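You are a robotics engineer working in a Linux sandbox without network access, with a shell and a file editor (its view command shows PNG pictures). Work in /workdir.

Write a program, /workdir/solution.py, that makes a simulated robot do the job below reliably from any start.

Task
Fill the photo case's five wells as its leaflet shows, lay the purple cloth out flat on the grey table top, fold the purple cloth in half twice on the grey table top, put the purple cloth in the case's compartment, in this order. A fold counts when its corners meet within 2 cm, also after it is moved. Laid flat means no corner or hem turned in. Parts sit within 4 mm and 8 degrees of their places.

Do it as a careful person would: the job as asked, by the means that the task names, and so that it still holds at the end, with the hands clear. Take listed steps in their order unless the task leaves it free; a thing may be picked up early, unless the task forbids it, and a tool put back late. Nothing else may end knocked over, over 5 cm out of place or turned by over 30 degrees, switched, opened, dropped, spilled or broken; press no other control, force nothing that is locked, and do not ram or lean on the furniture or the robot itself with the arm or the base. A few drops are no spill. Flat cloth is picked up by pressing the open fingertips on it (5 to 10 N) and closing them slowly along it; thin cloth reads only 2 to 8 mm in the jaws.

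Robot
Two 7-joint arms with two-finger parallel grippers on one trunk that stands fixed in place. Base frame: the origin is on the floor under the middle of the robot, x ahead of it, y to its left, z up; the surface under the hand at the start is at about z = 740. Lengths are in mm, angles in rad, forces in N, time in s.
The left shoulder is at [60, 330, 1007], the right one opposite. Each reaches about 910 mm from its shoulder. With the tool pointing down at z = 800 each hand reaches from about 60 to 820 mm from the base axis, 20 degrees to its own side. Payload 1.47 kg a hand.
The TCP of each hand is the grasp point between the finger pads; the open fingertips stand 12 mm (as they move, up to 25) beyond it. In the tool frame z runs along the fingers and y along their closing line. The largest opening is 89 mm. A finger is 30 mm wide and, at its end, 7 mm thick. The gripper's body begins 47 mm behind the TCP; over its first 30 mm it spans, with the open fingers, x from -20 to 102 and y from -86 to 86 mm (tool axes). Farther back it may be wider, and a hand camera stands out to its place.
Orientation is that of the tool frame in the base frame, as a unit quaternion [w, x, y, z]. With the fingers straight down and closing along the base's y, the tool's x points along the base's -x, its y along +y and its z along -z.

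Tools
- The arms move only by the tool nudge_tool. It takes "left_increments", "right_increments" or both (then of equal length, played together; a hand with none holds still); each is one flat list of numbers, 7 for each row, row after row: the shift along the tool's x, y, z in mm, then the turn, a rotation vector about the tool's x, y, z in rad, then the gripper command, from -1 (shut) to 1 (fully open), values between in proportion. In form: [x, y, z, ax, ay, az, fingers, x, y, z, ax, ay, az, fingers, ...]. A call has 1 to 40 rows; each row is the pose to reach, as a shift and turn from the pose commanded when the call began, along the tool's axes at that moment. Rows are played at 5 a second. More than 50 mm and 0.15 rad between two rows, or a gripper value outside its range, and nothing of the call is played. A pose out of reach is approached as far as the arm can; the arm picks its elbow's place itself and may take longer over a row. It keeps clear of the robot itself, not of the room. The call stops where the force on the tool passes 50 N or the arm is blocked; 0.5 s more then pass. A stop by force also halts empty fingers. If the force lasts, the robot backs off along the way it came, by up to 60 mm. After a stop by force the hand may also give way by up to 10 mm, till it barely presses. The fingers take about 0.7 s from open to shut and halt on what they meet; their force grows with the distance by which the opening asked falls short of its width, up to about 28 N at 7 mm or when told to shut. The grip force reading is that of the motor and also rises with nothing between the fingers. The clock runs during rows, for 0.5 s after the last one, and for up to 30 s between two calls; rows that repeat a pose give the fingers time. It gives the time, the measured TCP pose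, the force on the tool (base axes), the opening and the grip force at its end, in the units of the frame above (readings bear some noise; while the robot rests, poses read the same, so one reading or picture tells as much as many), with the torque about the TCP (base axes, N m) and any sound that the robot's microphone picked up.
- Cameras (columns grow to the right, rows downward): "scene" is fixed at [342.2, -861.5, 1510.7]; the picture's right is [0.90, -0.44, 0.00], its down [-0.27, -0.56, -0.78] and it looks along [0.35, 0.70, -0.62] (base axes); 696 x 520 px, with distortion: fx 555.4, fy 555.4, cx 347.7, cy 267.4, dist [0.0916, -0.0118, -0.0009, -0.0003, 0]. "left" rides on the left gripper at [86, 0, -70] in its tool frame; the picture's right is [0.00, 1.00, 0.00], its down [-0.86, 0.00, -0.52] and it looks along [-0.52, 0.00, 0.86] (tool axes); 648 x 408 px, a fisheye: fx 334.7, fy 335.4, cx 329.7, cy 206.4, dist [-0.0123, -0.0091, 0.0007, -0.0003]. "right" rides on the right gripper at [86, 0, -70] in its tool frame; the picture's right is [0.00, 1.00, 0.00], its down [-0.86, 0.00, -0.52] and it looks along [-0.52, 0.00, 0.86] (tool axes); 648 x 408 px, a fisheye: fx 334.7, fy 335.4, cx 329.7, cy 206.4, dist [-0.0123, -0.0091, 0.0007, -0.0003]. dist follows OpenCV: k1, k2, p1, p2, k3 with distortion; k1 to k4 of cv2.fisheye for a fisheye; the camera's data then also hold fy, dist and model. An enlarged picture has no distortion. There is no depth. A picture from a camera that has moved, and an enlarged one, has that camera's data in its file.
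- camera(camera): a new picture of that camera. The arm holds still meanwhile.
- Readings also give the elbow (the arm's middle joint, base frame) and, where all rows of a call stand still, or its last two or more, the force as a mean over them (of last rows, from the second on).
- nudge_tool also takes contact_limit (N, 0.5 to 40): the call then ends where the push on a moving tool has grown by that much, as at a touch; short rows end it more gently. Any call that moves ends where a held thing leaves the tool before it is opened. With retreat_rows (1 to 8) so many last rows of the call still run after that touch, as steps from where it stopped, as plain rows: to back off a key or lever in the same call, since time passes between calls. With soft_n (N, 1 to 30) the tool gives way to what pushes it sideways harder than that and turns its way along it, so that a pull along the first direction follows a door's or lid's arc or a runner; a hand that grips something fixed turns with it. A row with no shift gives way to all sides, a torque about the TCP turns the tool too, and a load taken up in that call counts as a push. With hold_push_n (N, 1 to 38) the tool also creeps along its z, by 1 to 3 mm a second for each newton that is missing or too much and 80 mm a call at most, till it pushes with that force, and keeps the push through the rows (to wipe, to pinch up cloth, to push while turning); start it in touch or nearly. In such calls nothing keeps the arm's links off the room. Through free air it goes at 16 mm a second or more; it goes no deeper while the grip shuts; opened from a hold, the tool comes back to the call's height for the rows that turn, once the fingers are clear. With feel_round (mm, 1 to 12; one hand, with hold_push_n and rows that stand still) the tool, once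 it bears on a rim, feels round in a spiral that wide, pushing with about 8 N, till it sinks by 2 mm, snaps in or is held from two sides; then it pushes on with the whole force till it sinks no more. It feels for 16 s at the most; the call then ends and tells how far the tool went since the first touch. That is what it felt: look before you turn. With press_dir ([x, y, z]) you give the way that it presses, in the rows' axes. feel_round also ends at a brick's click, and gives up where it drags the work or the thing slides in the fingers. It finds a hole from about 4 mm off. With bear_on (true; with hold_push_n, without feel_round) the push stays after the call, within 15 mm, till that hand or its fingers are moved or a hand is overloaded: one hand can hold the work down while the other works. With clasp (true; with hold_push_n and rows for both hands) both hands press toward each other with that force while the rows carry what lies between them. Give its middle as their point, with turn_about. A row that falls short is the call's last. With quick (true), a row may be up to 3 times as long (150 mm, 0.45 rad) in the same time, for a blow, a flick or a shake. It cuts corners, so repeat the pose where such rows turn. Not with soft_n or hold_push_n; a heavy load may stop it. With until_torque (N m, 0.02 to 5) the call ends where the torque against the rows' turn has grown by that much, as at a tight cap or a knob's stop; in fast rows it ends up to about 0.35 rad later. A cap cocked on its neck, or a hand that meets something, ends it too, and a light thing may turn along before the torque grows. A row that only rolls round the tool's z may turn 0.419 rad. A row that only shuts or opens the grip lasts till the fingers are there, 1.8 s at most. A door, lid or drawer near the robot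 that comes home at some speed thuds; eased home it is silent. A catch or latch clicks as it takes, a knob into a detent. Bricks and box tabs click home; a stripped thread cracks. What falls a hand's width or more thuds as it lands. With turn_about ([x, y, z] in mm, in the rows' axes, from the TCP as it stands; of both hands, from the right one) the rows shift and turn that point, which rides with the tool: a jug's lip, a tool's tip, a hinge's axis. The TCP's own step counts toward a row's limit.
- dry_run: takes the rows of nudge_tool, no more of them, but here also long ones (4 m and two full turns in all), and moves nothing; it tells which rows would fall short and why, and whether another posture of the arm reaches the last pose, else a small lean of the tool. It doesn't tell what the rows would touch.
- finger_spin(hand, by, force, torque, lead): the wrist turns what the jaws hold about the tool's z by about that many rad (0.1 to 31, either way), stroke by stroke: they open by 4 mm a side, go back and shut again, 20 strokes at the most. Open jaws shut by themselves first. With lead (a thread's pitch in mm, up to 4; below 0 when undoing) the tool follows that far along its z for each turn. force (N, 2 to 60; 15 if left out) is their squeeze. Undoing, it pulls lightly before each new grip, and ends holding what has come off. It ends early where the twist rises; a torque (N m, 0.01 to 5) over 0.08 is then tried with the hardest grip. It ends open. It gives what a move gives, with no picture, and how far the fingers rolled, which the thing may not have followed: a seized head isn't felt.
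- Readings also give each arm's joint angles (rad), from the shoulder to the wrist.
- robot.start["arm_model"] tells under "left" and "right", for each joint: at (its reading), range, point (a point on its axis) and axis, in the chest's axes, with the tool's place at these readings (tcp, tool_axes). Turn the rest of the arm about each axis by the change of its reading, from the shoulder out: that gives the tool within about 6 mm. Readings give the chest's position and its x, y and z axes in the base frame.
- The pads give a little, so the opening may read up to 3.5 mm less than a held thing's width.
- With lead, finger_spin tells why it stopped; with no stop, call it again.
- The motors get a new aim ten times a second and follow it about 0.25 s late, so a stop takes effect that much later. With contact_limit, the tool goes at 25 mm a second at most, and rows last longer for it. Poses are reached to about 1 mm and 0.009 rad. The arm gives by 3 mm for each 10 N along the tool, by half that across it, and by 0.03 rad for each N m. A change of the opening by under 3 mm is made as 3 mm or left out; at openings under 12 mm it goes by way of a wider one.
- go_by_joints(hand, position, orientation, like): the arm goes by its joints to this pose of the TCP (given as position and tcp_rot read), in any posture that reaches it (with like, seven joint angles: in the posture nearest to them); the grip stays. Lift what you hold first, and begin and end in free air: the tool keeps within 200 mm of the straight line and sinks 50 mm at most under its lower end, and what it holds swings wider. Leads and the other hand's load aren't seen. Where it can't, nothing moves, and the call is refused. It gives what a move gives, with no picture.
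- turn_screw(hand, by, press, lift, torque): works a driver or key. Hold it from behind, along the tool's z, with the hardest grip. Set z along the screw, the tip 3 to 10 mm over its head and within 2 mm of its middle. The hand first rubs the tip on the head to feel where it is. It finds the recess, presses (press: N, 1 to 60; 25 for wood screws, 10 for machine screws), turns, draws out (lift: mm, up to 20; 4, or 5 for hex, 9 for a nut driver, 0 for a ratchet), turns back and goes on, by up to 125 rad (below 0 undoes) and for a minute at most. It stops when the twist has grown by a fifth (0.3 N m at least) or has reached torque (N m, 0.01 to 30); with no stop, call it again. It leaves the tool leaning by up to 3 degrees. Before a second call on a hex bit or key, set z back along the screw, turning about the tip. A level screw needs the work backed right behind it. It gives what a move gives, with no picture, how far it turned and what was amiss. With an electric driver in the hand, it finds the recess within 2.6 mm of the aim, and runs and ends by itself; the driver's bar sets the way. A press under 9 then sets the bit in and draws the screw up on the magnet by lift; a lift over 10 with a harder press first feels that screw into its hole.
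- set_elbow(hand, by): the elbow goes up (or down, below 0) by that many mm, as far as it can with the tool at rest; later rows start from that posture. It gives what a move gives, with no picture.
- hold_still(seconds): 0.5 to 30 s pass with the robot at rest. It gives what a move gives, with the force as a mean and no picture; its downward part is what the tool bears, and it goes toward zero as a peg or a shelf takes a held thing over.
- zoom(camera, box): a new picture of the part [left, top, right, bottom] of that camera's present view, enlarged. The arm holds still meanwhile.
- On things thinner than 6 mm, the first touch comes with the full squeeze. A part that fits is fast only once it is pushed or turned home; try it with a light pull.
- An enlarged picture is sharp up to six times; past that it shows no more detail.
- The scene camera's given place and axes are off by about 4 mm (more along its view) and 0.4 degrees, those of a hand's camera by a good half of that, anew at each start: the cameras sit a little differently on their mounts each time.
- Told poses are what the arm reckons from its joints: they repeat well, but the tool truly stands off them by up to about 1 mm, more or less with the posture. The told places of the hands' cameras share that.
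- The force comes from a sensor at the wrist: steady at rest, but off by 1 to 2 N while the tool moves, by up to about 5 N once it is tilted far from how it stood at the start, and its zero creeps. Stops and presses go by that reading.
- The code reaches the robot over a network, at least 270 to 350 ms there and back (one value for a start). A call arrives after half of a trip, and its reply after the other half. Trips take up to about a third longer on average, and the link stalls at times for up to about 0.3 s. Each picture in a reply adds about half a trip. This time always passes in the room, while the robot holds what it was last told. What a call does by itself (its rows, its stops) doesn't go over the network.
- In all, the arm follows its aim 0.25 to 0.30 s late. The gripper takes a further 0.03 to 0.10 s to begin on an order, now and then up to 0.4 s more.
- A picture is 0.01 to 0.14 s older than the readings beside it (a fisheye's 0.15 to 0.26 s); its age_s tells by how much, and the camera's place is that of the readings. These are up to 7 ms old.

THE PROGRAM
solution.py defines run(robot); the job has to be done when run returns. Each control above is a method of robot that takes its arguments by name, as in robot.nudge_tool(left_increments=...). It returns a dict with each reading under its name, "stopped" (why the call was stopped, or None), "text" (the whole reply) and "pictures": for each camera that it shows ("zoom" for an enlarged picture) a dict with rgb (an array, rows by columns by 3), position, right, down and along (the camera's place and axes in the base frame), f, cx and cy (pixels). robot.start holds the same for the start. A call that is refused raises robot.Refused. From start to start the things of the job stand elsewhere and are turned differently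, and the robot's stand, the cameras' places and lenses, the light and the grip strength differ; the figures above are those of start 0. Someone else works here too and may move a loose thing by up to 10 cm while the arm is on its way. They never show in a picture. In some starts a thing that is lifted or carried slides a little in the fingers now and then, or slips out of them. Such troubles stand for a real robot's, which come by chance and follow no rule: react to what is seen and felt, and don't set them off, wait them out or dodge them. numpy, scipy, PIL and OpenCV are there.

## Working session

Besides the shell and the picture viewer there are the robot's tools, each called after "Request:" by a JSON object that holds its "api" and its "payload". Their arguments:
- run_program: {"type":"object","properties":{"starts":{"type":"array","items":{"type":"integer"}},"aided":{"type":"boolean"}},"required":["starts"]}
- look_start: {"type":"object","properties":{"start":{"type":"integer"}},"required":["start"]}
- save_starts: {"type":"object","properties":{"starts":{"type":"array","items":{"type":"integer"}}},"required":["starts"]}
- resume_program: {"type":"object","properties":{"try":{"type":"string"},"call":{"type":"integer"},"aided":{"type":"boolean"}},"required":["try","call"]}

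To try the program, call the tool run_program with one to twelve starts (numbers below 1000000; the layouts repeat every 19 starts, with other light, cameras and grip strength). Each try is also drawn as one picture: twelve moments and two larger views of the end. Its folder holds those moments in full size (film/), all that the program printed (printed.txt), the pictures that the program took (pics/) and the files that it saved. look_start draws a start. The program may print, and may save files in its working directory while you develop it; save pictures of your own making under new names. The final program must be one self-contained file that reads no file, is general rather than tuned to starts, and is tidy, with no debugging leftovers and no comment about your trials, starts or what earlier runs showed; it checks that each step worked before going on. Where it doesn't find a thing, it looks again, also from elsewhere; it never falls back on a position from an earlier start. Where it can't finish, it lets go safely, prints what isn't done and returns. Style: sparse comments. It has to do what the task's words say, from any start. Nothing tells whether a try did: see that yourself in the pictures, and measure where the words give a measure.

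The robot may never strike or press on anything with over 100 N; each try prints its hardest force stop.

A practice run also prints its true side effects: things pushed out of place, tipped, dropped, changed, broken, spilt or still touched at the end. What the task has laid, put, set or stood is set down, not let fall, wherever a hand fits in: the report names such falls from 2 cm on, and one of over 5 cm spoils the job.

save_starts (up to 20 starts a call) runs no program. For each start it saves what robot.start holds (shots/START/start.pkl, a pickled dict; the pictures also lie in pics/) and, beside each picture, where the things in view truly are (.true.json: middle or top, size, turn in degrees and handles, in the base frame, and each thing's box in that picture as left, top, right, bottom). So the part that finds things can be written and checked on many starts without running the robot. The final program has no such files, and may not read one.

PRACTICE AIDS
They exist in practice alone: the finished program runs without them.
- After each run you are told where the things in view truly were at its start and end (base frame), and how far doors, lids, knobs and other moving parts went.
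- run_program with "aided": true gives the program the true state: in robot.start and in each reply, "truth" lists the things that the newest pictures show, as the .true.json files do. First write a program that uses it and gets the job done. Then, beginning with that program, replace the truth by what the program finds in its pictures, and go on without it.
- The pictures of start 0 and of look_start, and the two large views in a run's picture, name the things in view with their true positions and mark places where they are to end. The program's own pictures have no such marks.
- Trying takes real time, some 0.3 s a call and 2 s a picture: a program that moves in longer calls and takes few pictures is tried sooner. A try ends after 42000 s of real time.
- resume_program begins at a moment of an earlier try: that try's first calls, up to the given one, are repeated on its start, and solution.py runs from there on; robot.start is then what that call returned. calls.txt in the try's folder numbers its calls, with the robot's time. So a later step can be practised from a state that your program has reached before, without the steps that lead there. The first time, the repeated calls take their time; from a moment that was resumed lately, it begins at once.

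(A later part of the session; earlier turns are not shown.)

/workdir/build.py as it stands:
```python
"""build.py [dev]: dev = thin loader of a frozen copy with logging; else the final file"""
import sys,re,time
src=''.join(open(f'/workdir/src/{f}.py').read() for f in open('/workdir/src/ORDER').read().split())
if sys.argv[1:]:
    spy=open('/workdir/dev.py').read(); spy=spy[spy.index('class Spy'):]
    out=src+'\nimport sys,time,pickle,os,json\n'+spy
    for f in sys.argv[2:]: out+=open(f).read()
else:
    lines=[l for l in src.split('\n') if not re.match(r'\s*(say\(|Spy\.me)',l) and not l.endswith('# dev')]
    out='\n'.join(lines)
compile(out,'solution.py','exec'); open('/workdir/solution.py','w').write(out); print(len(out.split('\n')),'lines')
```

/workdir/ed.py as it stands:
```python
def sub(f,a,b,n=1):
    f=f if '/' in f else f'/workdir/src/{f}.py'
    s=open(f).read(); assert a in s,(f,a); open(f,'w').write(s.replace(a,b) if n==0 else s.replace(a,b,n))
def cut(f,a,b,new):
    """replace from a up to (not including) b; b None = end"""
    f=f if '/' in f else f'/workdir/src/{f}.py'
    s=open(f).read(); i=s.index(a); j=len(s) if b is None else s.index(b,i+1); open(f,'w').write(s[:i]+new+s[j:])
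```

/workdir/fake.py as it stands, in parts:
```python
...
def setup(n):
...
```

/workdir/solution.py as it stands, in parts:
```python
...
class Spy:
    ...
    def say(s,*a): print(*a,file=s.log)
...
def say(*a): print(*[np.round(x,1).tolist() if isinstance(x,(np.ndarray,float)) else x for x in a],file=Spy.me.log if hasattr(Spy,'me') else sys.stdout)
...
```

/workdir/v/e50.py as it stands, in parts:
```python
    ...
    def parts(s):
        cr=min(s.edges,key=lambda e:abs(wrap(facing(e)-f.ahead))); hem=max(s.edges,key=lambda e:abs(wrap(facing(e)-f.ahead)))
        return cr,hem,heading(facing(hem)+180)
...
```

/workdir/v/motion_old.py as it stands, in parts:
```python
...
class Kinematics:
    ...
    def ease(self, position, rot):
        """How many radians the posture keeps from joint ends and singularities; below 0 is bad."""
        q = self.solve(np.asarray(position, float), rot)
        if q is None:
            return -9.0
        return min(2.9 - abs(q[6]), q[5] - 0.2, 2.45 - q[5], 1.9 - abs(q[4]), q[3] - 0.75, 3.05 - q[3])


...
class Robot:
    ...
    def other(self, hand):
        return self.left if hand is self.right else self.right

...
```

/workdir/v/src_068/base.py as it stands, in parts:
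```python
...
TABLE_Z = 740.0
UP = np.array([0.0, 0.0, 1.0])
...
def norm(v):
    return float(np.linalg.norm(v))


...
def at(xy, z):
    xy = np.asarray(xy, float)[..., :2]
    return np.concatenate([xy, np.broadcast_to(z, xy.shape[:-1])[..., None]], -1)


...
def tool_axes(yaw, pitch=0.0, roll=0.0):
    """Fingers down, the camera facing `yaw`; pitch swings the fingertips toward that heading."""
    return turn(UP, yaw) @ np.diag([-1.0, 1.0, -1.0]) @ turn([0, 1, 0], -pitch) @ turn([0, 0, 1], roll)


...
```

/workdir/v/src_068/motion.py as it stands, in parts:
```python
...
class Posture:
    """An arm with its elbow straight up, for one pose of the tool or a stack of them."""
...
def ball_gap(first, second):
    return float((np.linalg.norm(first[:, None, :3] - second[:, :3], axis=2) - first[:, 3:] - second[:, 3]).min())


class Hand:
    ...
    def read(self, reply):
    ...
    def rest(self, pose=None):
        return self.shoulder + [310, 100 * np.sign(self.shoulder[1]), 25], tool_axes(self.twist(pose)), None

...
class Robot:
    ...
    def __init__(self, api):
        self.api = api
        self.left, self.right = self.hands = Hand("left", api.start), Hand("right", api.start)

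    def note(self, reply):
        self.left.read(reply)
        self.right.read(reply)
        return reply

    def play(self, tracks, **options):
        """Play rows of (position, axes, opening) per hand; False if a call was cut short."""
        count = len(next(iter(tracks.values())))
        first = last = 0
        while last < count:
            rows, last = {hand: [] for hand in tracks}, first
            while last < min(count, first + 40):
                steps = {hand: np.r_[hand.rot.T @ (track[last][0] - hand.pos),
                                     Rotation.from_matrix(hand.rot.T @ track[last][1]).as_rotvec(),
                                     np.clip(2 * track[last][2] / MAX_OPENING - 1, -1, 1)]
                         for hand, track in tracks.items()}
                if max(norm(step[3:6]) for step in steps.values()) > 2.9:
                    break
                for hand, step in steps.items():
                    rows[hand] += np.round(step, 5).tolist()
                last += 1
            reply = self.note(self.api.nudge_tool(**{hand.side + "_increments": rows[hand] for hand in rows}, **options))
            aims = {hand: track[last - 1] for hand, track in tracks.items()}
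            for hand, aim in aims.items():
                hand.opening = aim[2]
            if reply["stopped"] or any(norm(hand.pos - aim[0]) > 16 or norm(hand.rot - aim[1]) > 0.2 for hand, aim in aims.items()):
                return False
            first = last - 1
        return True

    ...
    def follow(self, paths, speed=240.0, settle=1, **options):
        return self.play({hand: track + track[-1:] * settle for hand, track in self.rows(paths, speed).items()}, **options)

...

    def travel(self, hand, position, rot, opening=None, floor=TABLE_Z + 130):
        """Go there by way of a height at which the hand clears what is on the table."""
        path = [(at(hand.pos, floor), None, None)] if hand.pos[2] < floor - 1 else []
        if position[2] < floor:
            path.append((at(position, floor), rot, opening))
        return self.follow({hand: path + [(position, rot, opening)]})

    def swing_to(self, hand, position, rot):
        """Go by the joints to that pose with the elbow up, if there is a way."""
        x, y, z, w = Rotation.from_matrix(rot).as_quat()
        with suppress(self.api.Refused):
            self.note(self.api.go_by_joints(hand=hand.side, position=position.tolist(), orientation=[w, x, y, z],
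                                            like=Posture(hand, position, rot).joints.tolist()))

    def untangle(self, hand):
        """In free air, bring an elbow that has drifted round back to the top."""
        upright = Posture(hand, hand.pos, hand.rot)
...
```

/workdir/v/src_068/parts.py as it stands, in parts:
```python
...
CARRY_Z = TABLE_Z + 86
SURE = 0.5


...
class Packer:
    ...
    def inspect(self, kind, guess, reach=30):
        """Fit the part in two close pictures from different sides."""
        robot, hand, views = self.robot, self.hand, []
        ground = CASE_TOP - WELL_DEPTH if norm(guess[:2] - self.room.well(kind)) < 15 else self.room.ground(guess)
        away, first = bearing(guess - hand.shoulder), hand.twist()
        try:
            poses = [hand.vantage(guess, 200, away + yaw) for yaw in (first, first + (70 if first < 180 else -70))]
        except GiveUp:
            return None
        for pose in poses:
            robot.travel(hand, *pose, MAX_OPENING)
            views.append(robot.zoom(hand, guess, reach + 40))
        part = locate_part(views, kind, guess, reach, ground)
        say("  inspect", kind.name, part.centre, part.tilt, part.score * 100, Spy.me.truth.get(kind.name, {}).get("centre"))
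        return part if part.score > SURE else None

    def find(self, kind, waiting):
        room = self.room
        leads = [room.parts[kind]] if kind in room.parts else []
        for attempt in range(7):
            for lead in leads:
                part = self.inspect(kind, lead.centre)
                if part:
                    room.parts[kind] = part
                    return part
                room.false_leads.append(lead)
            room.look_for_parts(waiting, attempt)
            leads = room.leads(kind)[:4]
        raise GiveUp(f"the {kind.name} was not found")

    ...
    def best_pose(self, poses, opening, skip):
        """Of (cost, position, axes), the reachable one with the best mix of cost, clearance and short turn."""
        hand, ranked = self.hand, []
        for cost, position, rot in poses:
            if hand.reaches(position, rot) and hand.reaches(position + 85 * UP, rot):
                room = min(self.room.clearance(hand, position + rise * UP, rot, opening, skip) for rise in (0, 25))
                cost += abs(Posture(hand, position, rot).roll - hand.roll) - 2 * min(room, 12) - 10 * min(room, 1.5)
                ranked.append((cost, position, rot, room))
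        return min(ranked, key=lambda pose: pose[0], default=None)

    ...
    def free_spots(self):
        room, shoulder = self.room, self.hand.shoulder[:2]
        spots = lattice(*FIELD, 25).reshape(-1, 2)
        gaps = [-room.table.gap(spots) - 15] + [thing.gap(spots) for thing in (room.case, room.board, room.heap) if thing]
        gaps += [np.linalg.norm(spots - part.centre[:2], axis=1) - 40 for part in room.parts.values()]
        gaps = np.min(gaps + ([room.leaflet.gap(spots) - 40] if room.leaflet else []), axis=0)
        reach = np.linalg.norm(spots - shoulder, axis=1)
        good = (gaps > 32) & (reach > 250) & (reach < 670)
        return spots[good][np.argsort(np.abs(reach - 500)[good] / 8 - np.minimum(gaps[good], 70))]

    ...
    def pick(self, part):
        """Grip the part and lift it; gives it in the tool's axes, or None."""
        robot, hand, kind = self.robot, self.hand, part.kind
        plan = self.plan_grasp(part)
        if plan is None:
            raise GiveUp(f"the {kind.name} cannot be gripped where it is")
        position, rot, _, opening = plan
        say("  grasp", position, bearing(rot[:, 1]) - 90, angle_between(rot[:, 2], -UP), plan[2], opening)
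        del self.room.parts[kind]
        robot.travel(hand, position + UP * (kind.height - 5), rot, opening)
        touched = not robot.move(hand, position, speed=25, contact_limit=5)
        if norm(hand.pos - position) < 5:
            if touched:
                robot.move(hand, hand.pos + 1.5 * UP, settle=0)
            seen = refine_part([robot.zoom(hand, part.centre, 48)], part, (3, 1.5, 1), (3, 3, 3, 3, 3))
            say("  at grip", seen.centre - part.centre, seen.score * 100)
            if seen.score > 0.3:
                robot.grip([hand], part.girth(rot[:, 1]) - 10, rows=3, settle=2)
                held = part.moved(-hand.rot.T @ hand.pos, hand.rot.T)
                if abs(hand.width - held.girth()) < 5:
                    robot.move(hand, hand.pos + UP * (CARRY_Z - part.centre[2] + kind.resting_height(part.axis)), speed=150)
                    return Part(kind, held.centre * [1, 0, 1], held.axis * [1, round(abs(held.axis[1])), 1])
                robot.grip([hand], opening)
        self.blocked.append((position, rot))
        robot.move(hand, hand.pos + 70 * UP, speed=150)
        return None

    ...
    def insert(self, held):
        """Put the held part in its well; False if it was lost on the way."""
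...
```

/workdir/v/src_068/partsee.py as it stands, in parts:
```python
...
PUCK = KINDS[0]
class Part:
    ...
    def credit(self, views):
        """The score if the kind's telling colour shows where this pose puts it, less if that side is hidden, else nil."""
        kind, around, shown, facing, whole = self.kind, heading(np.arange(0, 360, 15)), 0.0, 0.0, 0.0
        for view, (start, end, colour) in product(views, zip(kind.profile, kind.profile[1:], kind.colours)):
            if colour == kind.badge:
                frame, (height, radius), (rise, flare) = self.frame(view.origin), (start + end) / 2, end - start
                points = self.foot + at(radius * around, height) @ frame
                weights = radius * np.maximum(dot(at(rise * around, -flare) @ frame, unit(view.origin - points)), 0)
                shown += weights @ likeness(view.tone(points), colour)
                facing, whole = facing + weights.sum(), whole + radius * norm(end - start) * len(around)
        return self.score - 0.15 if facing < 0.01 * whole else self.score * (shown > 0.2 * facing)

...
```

```bash
cd /workdir && n=$(grep -n 'grasp \[344.8, 165.2' runs/068_start207/log.txt | head -1 | cut -d: -f1); sed -n "$((n-14)),$((n+14))p" runs/068_start207/log.txt | cut -c1-330; grep -v '^\[' runs/068_start205/log.txt | grep -E 'inspect|grasp|stand|DROP|STOP|held|at grip' | head -14 | cut -c1-150; grep -n -B4 'inspect puck light \[444.7' runs/068_start205/log.txt | cut -c1-200
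```

```text
[94] set_elbow {hand: right, by: 19.76049200896051} real=1.9/293 t=188.3 R[332.2,165.5,885.3] F[0.2,0.6,-0.5] w37.6 q[1.9,0.4,-0.6,2.0,-1.1,0.8,2.2]
[95] {right: 15, contact_limit: 8} real=5.3/298 t=192.2 R[332.0,165.0,815.5] F[0.5,0.6,0.1] w37.6 q[1.8,0.6,-0.6,2.0,-1.1,0.7,2.3]
[96] zoom {camera: right, box: [204.0, 156.0, 455.0, 399.0]} real=1.2/300
  held [1.3, -0.7, -1.9] 0.8 70.7
[97] {right: 2} real=2.0/302 t=194.1 R[332.0,163.6,786.7] F[-0.6,0.5,-0.5] w37.6 q[1.8,0.7,-0.5,2.0,-1.1,0.7,2.4]
[98] {right: 10, contact_limit: 2.5} real=3.7/305 t=196.6 R[332.1,164.5,769.4] F[0.5,0.5,0.4] w37.6 q[1.8,0.7,-0.5,2.0,-1.1,0.7,2.4] !! ["stopped in row 9 (right hand): the force on the tool changed by as much as was asked; the commanded pose now lies on the row's line, as far along as the tool got"]
[99] {right: 5} real=2.0/307 t=198.6 R[332.0,164.5,769.4] F[0.3,0.5,0.0] w48.8 q[1.8,0.7,-0.5,2.0,-1.1,0.7,2.4]
[100] {right: 4} real=2.1/310 t=200.4 R[286.1,165.0,823.1] F[0.0,0.7,0.3] w48.8 q[1.9,0.6,-0.5,2.0,-1.1,0.9,2.3] !! ['right hand out of reach, approached as far as the arm can: row 4 (row 4: the arm would meet the other arm; short by 6.0 mm and 0.0 rad)']
[101] {right: 3} real=1.1/311 t=201.5 R[286.4,165.0,822.8] F[0.3,0.7,0.0] w48.8 q[1.9,0.6,-0.5,2.0,-1.1,0.9,2.3] !! ['right hand out of reach, approached as far as the arm can: row 1 (row 1: the arm would meet the other arm; short by 40.0 mm and 0.0 rad)']
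[102] {right: 9} real=1.0/312 t=202.6 R[286.4,165.0,822.8] F[0.3,0.8,0.1] w48.8 q[1.9,0.6,-0.5,2.0,-1.1,0.9,2.3] !! ['right hand out of reach, approached as far as the arm can: row 1 (row 1: the arm would meet the other arm; short by 47.0 mm and 0.0 rad)']
[103] zoom {camera: right, box: [210.0, 107.0, 448.0, 345.0]} real=1.1/313
[104] {right: 13} real=1.5/314 t=204.7 R[286.4,165.0,822.8] F[0.2,0.9,0.2] w88.8 q[1.9,0.6,-0.5,2.0,-1.1,0.9,2.3] !! ['right hand out of reach, approached as far as the arm can: row 1 (row 1: the arm would meet the other arm; short by 47.0 mm and 0.0 rad)']
[105] zoom {camera: right, box: [210.0, 107.0, 448.0, 345.0]} real=1.1/315
  inspect macro lens [344.8, 165.2, 760.3] 0.4 88.0 [345.0, 164.0, 759.0]
  grasp [344.8, 165.2, 782.6] -255.0 0.0 32.9 56.5
[106] {right: 16} real=1.3/317 t=206.7 R[286.4,165.0,822.8] F[0.2,0.6,0.1] w88.8 q[1.9,0.6,-0.5,2.0,-1.1,0.9,2.3] !! ['right hand out of reach, approached as far as the arm can: row 1 (row 1: the arm would meet the other arm; short by 47.0 mm and 0.0 rad)']
[107] {right: 16, contact_limit: 5} real=3.2/320 t=210.8 R[344.4,164.3,781.9] F[-0.1,0.7,0.4] w56.8 q[1.8,0.7,-0.5,2.0,-1.2,0.7,2.4]
[108] zoom {camera: right, box: [209.0, 202.0, 446.0, 407.0]} real=1.5/322
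  at grip [-0.3, -0.7, 0.6] 84.4
[109] {right: 5} real=2.7/325 t=213.8 R[344.2,164.4,782.0] F[0.0,0.6,0.6] w37.2 q[1.8,0.7,-0.5,2.0,-1.2,0.7,2.4]
[110] {right: 4} real=2.3/327 t=215.4 R[344.7,164.6,867.2] F[-0.1,0.5,-0.6] w37.2 q[1.8,0.5,-0.5,2.0,-1.1,0.8,2.2]
  stand at [345.0, 165.0, 740.0] -180.0 0 57.3
[111] {right: 4} real=2.2/329 t=217.2 R[344.0,165.2,897.0] F[0.0,0.4,0.2] w37.2 q[1.9,0.4,-0.6,2.0,-1.1,0.8,2.2]
[112] {right: 16, contact_limit: 8} real=5.1/334 t=221.2 R[344.7,165.3,825.8] F[0.1,1.0,-0.2] w37.2 q[1.8,0.6,-0.6,2.0,-1.2,0.8,2.3]
[113] zoom {camera: right, box: [211.0, 202.0, 448.0, 407.0]} real=1.3/336
  held [0.3, -0.7, -0.6] 2.7 96.6
[114] {right: 2} real=1.8/338 t=223.1 R[343.6,163.9,800.2] F[-0.2,0.7,-0.2] w37.2 q[1.8,0.7,-0.5,2.0,-1.2,0.8,2.4]
[115] {right: 10, contact_limit: 2.5} real=3.6/341 t=225.6 R[344.0,164.2,782.9] F[0.1,0.3,1.2] w37.2 q[1.8,0.7,-0.5,2.0,-1.2,0.8,2.4] !! ["stopped in row 9 (right hand): the force on the tool changed by as much as was asked; the commanded pose now lies on the row's line, as far along as the tool got"]
[116] {right: 5} real=2.3/344 t=227.9 R[343.9,164.2,782.9] F[0.1,0.4,0.4] w48.4 q[1.8,0.7,-0.5,2.0,-1.2,0.8,2.4]
  inspect puck light [507.9, -391.6, 766.0] 0.1 81.9 [508.0, -393.0, 765.0]
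  grasp [507.9, -391.6, 789.0] -180.0 0.0 20.9 70.0
  at grip [0.3, -0.1, -0.2] 74.0
DROP puck light [554.5, -205.9] -59.2
  inspect puck light [544.5, -232.1, 778.4] 90.0 79.3 [544.0, -233.0, 778.0]
  grasp [541.7, -241.2, 790.9] 73.3 22.0 2.0 70.0
  at grip [-0.1, -0.1, 0.4] 69.7
  stand at [445.0, 65.0, 740.0] -234.0 0 68.0
  held [0.7, -0.2, 0.1] 0.5 88.5
  inspect puck light [444.7, 66.4, 755.7] 5.7 46.4 [445.0, 65.0, 756.0]
  inspect puck light [525.0, -370.0, 758.0] 0.0 0.0 [445.0, 65.0, 756.0]
  inspect puck light [269.1, -156.8, 758.3] 83.4 19.8 [445.0, 65.0, 756.0]
  inspect puck light [299.6, -67.1, 771.3] 83.6 21.9 [445.0, 65.0, 756.0]
  inspect puck light [211.6, -43.4, 720.3] 107.5 21.2 [445.0, 65.0, 756.0]
65-[49] {right: 10} real=2.3/164 t=103.5 R[439.9,74.2,871.7] F[-0.3,-0.1,-0.1] w88.8 q[0.2,0.5,0.7,1.8,-0.4,1.0,2.1]
66-[50] zoom {camera: right, box: [217.0, 49.0, 442.0, 272.0]} real=1.7/165
67-[51] {right: 10} real=2.6/168 t=106.8 R[433.9,63.6,871.8] F[-0.6,-0.1,-0.1] w88.8 q[0.0,0.5,0.9,1.9,-0.5,1.0,1.0]
68-[52] zoom {camera: right, box: [217.0, 48.0, 443.0, 271.0]} real=1.2/169
69:  inspect puck light [444.7, 66.4, 755.7] 5.7 46.4 [445.0, 65.0, 756.0]
```

```bash
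cd /workdir && python3 show.py 2 500 68_205:50 68_205:52 && sed -n '/^class Planner/,$p' src/clothplan.py | head -90
```

```text
class Planner:
    def __init__(self, robot, room):
        self.robot, self.room = robot, room
        self.resting = {hand: Posture(hand, hand.rest()[0], tool_axes(180)).balls for hand in robot.hands}

    def grasps(self, ahead, opening, spots, slant=0):
        """Every way to give the spots (place, closing direction) to the hands."""
        spots = [(at(xy, self.room.ground(xy) + (7.5 if slant else 0)), closing) for xy, closing in spots]
        if max(self.room.table.gap(tip) for tip, _ in spots) > -8:
            return []
        return [Grasp(ahead, opening, hands, spots, flips, slant) for hands in permutations(self.robot.hands, len(spots))
                for flips in product((90, -90), repeat=len(spots))]

    def leans(self, hand, tip, yaw, roll, opening, before, pitch, play):
        """The cheapest postures that put the fingertips there and follow on from the one before, near that pitch if one is given."""
        rots = turn(UP, yaw) @ turn([1, 0, 0], roll) @ LEAN_AXES
        positions = tip + 14 * np.abs(rots[:, 2:, 0]) * UP - tip_length(opening) * rots[..., 2]
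        stack = Posture(hand, positions, rots)
        good, costs = stack.ease > 0, excess(LEANS[:, 0], 65) + excess(0.15 - stack.ease, 0.4)
        if tip[2] < TABLE_Z + 30:
            good &= hand.reaches(positions + HOVER * UP, rots) & (BOTH_TIPS_LEVEL | bool(before and roll))
            if roll and not before:
                good &= hand.reaches(positions - (HOVER + 15) * rots[..., 2], rots)
            costs += LEANS[:, 0] / 40
        if pitch is not None:
            costs += ((pitch_of(rots, yaw) - pitch) / play) ** 2
        if before:
            good &= np.abs(stack.roll - before.roll) < 2.2
            costs += 2 * (1 - rots[..., 2] @ before.rot[:, 2])
        for k in sorted(np.flatnonzero(good), key=costs.__getitem__)[:24]:
            widths = (opening,) if before or roll else (opening, opening / 2, 0)
            if all(self.room.clearance(hand, positions[k] + 6 * UP, rots[k], width) > 4 for width in widths):
                yield costs[k], Posture(hand, positions[k], rots[k])

    def crossed(self, grasp, frame):
        first, second = (tip[:2] for tip, *_ in frame)
        return unit(first - second) @ left_of(unit(first + second)) * np.sign(grasp.hands[0].shoulder[1]) < -0.6

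    def apart(self, grasp, pair, starting):
        """Whether the arms stay clear of each other in those postures and, near the table, on the way up from them."""
        if len(pair) == 1:
            return all(ball_gap(pair[0][1].balls, balls) > 30 for hand, balls in self.resting.items() if hand not in grasp.hands)
        for rises in [(0, 0), (HOVER, HOVER)][:1 + (pair[0][1].position[2] < TABLE_Z + 60)] + grasp.staggers * starting:
            arms = [Posture(hand, posture.position + rise * UP, posture.rot).balls for hand, (_, posture), rise in zip(grasp.hands, pair, rises)]
            if ball_gap(*arms) < 4:
                return False
        return True

    def steer(self, grasp, frames, holding=False, pitches=None):
        """The cost of passing the frames and each hand's poses on the way, or None."""
        total, route = 0.0, {hand: [] for hand in grasp.hands}
        postures = [Posture(hand, hand.pos, hand.rot) if holding else None for hand in grasp.hands]
        kept = pitches or [pitch_of(hand.rot, hand.yaw()) if holding else None for hand in grasp.hands]
        for frame in frames:
            if len(frame) == 2 and self.crossed(grasp, frame):
                return None
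            for breadth in (1, 16):
                choices = [list(islice(self.leans(hand, *aim, 10 if aim[2] else 30 if before else grasp.opening, before, pitch, grasp.pitch_play), breadth))
                           for hand, aim, before, pitch in zip(grasp.hands, frame, postures, kept)]
                ranked = sorted(product(*choices), key=lambda pair: sum(cost for cost, _ in pair))
                best = next((pair for pair in ranked if self.apart(grasp, pair, frame is grasp.start)), None)
                if best:
                    break
            else:
                return None
            total, postures = total + sum(cost for cost, _ in best), [posture for _, posture in best]
            for hand, posture in zip(grasp.hands, postures):
                route[hand].append((posture.position, posture.rot, None))
        needed = [[pitch_of(pose[1], aim[1]) for pose, aim in zip(poses, aims)] for poses, aims in zip(route.values(), zip(*frames))]
        if kept[0] is None and np.ptp(needed, axis=1).max() > 3:
            return self.steer(grasp, frames, pitches=[max(values, key=abs) * 0.9 for values in needed])
        return total, route

    def sites(self, sheet, grasp, lure):
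        """For each heading, the best places for the pinches to end: (cost, middle, heading)."""
        room, found = self.room, []
        grid = lattice((230, -250), (860, 480), 5)[:, ::3].reshape(-1, 2)
        for goal in range(0, 360, 15):
            ahead, across = heading(goal), heading(goal + 90)
            if sum(side * across @ unit(hand.shoulder[:2]) for hand, side in zip(grasp.hands, grasp.sides)) < -0.8:
                continue
            lying, swept = (Box((16 - back) / 2 * ahead, goal, back + 16, sheet.width)
                            for back in (sheet.hang + 16, sheet.run))
            ends = grid[room.table.gap(grid[:, None] + lying.corners()).max(1) < 12]
            spare = [np.min([thing.gap(ends[:, None] + box.outline(4)).min(1) for thing in room.furniture()]
                            + [box.gap(np.vstack([room.case.corners(), room.case.centre]) - ends[:, None]).min(1)], axis=0) for box in (lying, swept)]
            costs = (excess(room.table.gap(ends[:, None] + lying.corners()).max(1) + 22, 18)
                     + excess(32 - spare[0], 22) + excess(8 - spare[0], 4) + excess(15 - spare[1], 30)
                     + lure(ends + lying.centre, goal))
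            lead_in = sheet.lead_in(ends, goal)
```

View /workdir/v/a.png

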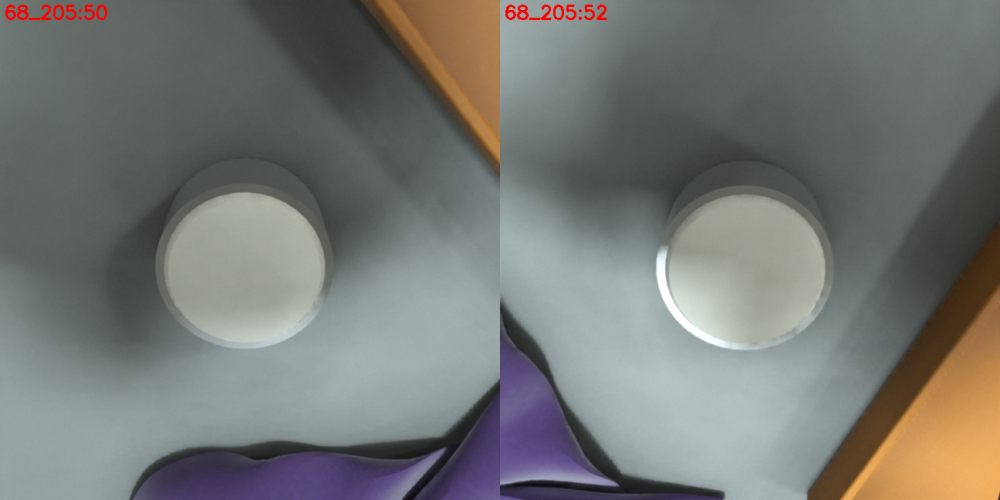

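```bash
cd /workdir && cat > v/p86.py <<'EOF'
import sys; sys.path.insert(0,'/workdir')
from ed import *
sub('partsee','self.score - 0.15 if facing','self.score - 0.2 if facing')
sub('parts','SURE = 0.5\n','')
sub('parts','return part if part.score > SURE else None','return part if part.score > (0.4 if kind is PUCK else 0.5) else None')
sub('parts','''                if part:
                    room.parts[kind] = part''','''                if part and all(norm(part.centre - other.centre) > 25 for other in room.parts.values() if other.kind not in waiting):
                    room.parts[kind] = part''')
sub('parts','''        hand, ranked = self.hand, []
''','''        hand, other, ranked = self.hand, self.robot.left, []
        other_arm = Posture(other, other.pos, other.rot).balls
''')
sub('parts','''                cost += abs(Posture''','''                room = min(room, ball_gap(Posture(hand, position + 85 * UP - 60 * rot[:, 2], rot).balls, other_arm) - 20)
                cost += abs(Posture''')
sub('parts','''        if norm(hand.pos - position) < 5:
''','''        if norm(hand.pos - position) < 5 and norm(hand.rot - rot) < 0.15:
''')
sub('parts','np.abs(reach - 500)[good] / 8 - np.minimum(gaps[good], 70))','(np.abs(reach - 500) / 8 - np.minimum(gaps, 70) + np.maximum(spots[:, 1], 0) / 5)[good])')
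cut('motion','    def travel(self','    def swing_to','''    def travel(self, hand, position, rot, opening=None, floor=TABLE_Z + 130):
        """Go there by way of a height at which the hand clears what is on the table; if the arm falls short, by way of its rest."""
        def go():
            path = [(at(hand.pos, floor), None, None)] if hand.pos[2] < floor - 1 else []
            if position[2] < floor:
                path.append((at(position, floor), rot, opening))
            return self.follow({hand: path + [(position, rot, opening)]})

        if not go() and not self.stopped:
            say("  TRAVEL FAILED")
            if not self.follow({hand: [hand.rest()]}):
                self.swing_to(hand, *hand.rest()[:2])
            self.swing_to(hand, at(position, max(position[2], TABLE_Z + 200)), rot)
            go()

''')
sub('motion','''        self.api = api
''','''        self.api, self.stopped = api, None
''')
sub('motion','''        self.right.read(reply)
        return reply
''','''        self.right.read(reply)
        self.stopped = reply["stopped"]
''')
sub('motion','reply = self.note(self.api.nudge_tool(','self.note(self.api.nudge_tool(')
sub('motion','if reply["stopped"] or any','if self.stopped or any')
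EOF
python3 v/p86.py; grep -n 'travel(' src/*.py | grep -v '^src/motion' | cut -c1-120; cat > v/t1.py <<'EOF'
exec(open('fake.py').read().split("if __name__")[0])
b,room=setup(207%19)
L=Posture(b.left,*b.left.rest()[:2]).balls
for p in ([332,164.5,769],[286,165,823],[332,165,885]):
  for pitch in (56,-56):
    P=Posture(b.right,np.array(p,float),tool_axes(-180,pitch)); print(p,pitch,P.ease.round(2),P.joints.round(1),ball_gap(P.balls,L))
EOF
./py v/t1.py; grep -h -o "stopped in row[^;]*" runs/06[5678]*/log.txt | sed 's/row [0-9]*//' | sort | uniq -c | sort -rn | head; grep -h 'go_by_joints' runs/06*/log.txt | cut -c1-60,200-420 | head -8; grep -c 'out of reach' runs/066*/log.txt
```

```text
src/parts.py:30:            robot.travel(hand, *pose, MAX_OPENING)
src/parts.py:183:        robot.travel(hand, position + UP * (kind.height - 5), rot, opening)
src/parts.py:211:            robot.travel(hand, position + 116 * UP, rot, floor=TABLE_Z + 170)
src/parts.py:237:            robot.travel(hand, position, rot, floor=position[2])
src/parts.py:294:        robot.travel(hand, position + 30 * UP, rot, 36)
src/room.py:44:            robot.travel(hand, *hand.vantage(target, 560, yaw, -24, 24))
src/room.py:65:        self.robot.travel(hand, *hand.vantage(target, distance, yaw, -12 if distance > 250 else 0, 20))
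src/room.py:99:        robot.travel(hand, *hand.vantage(at(corner + shift, TABLE_Z), 480, yaw, -15, 20), MAX_OPENING)
[332, 164.5, 769] 56 0.12 [0.8 1.2 0.  0.9 0.6 1.8 0.7] 249.20271767582057
[332, 164.5, 769] -56 0.42 [ 1.3  0.6  0.   2.  -1.4  1.   2.5] 78.5887544765591
[286, 165, 823] 56 0.45 [0.8 1.  0.  1.2 0.7 1.7 0.7] 205.29969108802516
[286, 165, 823] -56 0.5 [ 1.5  0.5  0.   2.  -1.3  1.   2.4] 44.522629346624655
[332, 165, 885] 56 0.13 [0.8 1.  0.  0.9 0.7 1.9 0.8] 187.86475770612077
[332, 165, 885] -56 0.63 [ 1.4  0.4  0.   2.  -1.3  1.   2.2] 50.95021237714377
    396 stopped in  (right hand): the force on the tool changed by as much as was asked
    179 stopped in  (left hand): the force on the tool changed by as much as was asked
     16 stopped in  (right hand): the held thing left the tool
      2 stopped in  (right hand): the arm was bloc
      2 stopped in  (right hand): it sank and bears again, or is held from two sides
      2 stopped in  (left hand): the held thing left the tool
      1 stopped in  (right hand): the arm was blo
[28] go_by_joints {hand: right, position: [371.1, -430.9, 1010001665415949178)], like: [-0.31448946912290865, -0.5175454061244178, -0.0, 2.3417371512878042, 0.0018583434672149123, 1.3195836687990579, 0.12260148013250476]} real=4.2/245 t=324.0 R[371.2,-430.8,1030.9] F[0.3,-0.1,0.2]
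[28] go_by_joints {hand: right, position: [372.2, -430.7, 100351184909675)], like: [-0.31419756199055177, -0.513798880694651, -0.0, 2.337273398136701, 0.003837688168014172, 1.3206076869071945, 0.061197069378465425]} real=2.9/216 t=330.6 R[372.1,-430.7,1031.4] F[0.4,0.3,0.2] w32.1 
[257] go_by_joints {hand: right, position: [510.7, -256.1, 17112345371)], like: [-0.07085695949661705, -0.016584706970621144, -0.0, 1.4461262497051304, 0.42759517887490234, 1.7296861524877394, -1.5753056208077691]} real=3.6/2718 t=708.4 R[510.8,-257.7,1201.5] F[-0.2,-1.0,0.2] w38.
[270] go_by_joints {hand: right, position: [510.9, -255.7, 1182933864)], like: [-0.06745425860406913, -0.01742211068982419, -0.0, 1.447680259413943, 0.4230635444911388, 1.7265349582042213, -1.5748786554862562]} real=4.1/2751 t=738.4 R[511.0,-255.4,1200.1] F[0.0,-0.9,-0.4] w38.4 q[
[297] go_by_joints {hand: right, position: [512.1, -254.1, 15586910682)], like: [-0.06137221744155466, -0.0020619220917670877, -0.0, 1.427728485199023, 0.41778582051099117, 1.7399197505519175, -1.5687349750788846]} real=4.1/2820 t=799.5 R[512.4,-254.0,1199.8] F[0.2,-0.5,-0.3] w38.
[28] go_by_joints {hand: right, position: [549.6, -229.4, 120911923444)], like: [-0.009101246317832242, 0.1226247470027616, 0.0, 1.2870596039847535, 0.4253570448044696, 1.7203988339476093, -1.514540026490343]} real=7.7/506 t=103.0 R[549.7,-229.7,1200.2] F[-0.1,0.3,-0.5] w49.6 q[-0
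[205] go_by_joints {hand: right, position: [369.6, -429.7, 1], like: [-0.31115546772496133, -0.5206623177078229, -0.0, 2.3403057704147123, -0.00043120780966180274, 1.3279347022731005, 0.171630585503568]} real=3.5/2368 t=582.0 R[369.7,-429.2,1031.4] F[0.7,0.5,-0.1] w31.9 q[-0.3,-0.
[300] go_by_joints {hand: right, position: [549.5, -228.8, 162759560806)], like: [-0.005669421528417107, 0.1208313390896198, 0.0, 1.2848335737850227, 0.4208003286226078, 1.7190842880221289, -1.5127177506667442]} real=3.9/3001 t=777.2 R[549.9,-228.3,1201.6] F[0.1,0.7,0.1] w39.9 q[0
runs/066_start176/log.txt:0
runs/066_start177/log.txt:4
runs/066_start178/log.txt:1
runs/066_start179/log.txt:0
runs/066_start180/log.txt:3
runs/066_start181/log.txt:0
runs/066_start182/log.txt:0
runs/066_start183/log.txt:1
runs/066_start184/log.txt:0
runs/066_start185/log.txt:1
runs/066_start186/log.txt:4
runs/066_start187/log.txt:0
```

```bash
cd /workdir && python3 - <<'EOF'
from ed import *
sub('parts','other_arm) - 20)','other_arm) - 60)')
EOF
timeout 300 ./py v/pg.py | tail -8; cp -r src v/src_069 && python3 build.py dev v/x_66.py
```

```text
[650, -400] ['-101/8 >90 4s', '-101/15 >90 5s', '-57/12 >0 2s', '-57/12 >0 1s', '79/8 >90 5s', '79/17 >90 6s', '68/14 >90 7s', '101/17 >90 5s']
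[300, -400] ['-68/7 >0 1s', '-68/14 >0 2s', '-101/17 >90 5s', '180/15 >90 5s', '90/8 >90 5s', '90/18 >90 5s', '79/14 >90 6s', '90/4 >90 5s']
puck light [597, -260] [(125, 15, 90), (-68, 19, 0)] 10
puck light [260, -203] [(-147, 12, 90), (-68, 9, 0)] 8
puck light [650, -400] [(-147, 18, 90), (-68, 9, 0)] 9
macro lens [597, -260] [(125, 13, 90), (-68, 20, 0)] 11
macro lens [260, -203] [(-147, 12, 90), (-68, 8, 0)] 8
macro lens [650, -400] [(-147, 15, 90), (-68, 8, 0)] 9
2499 lines
```

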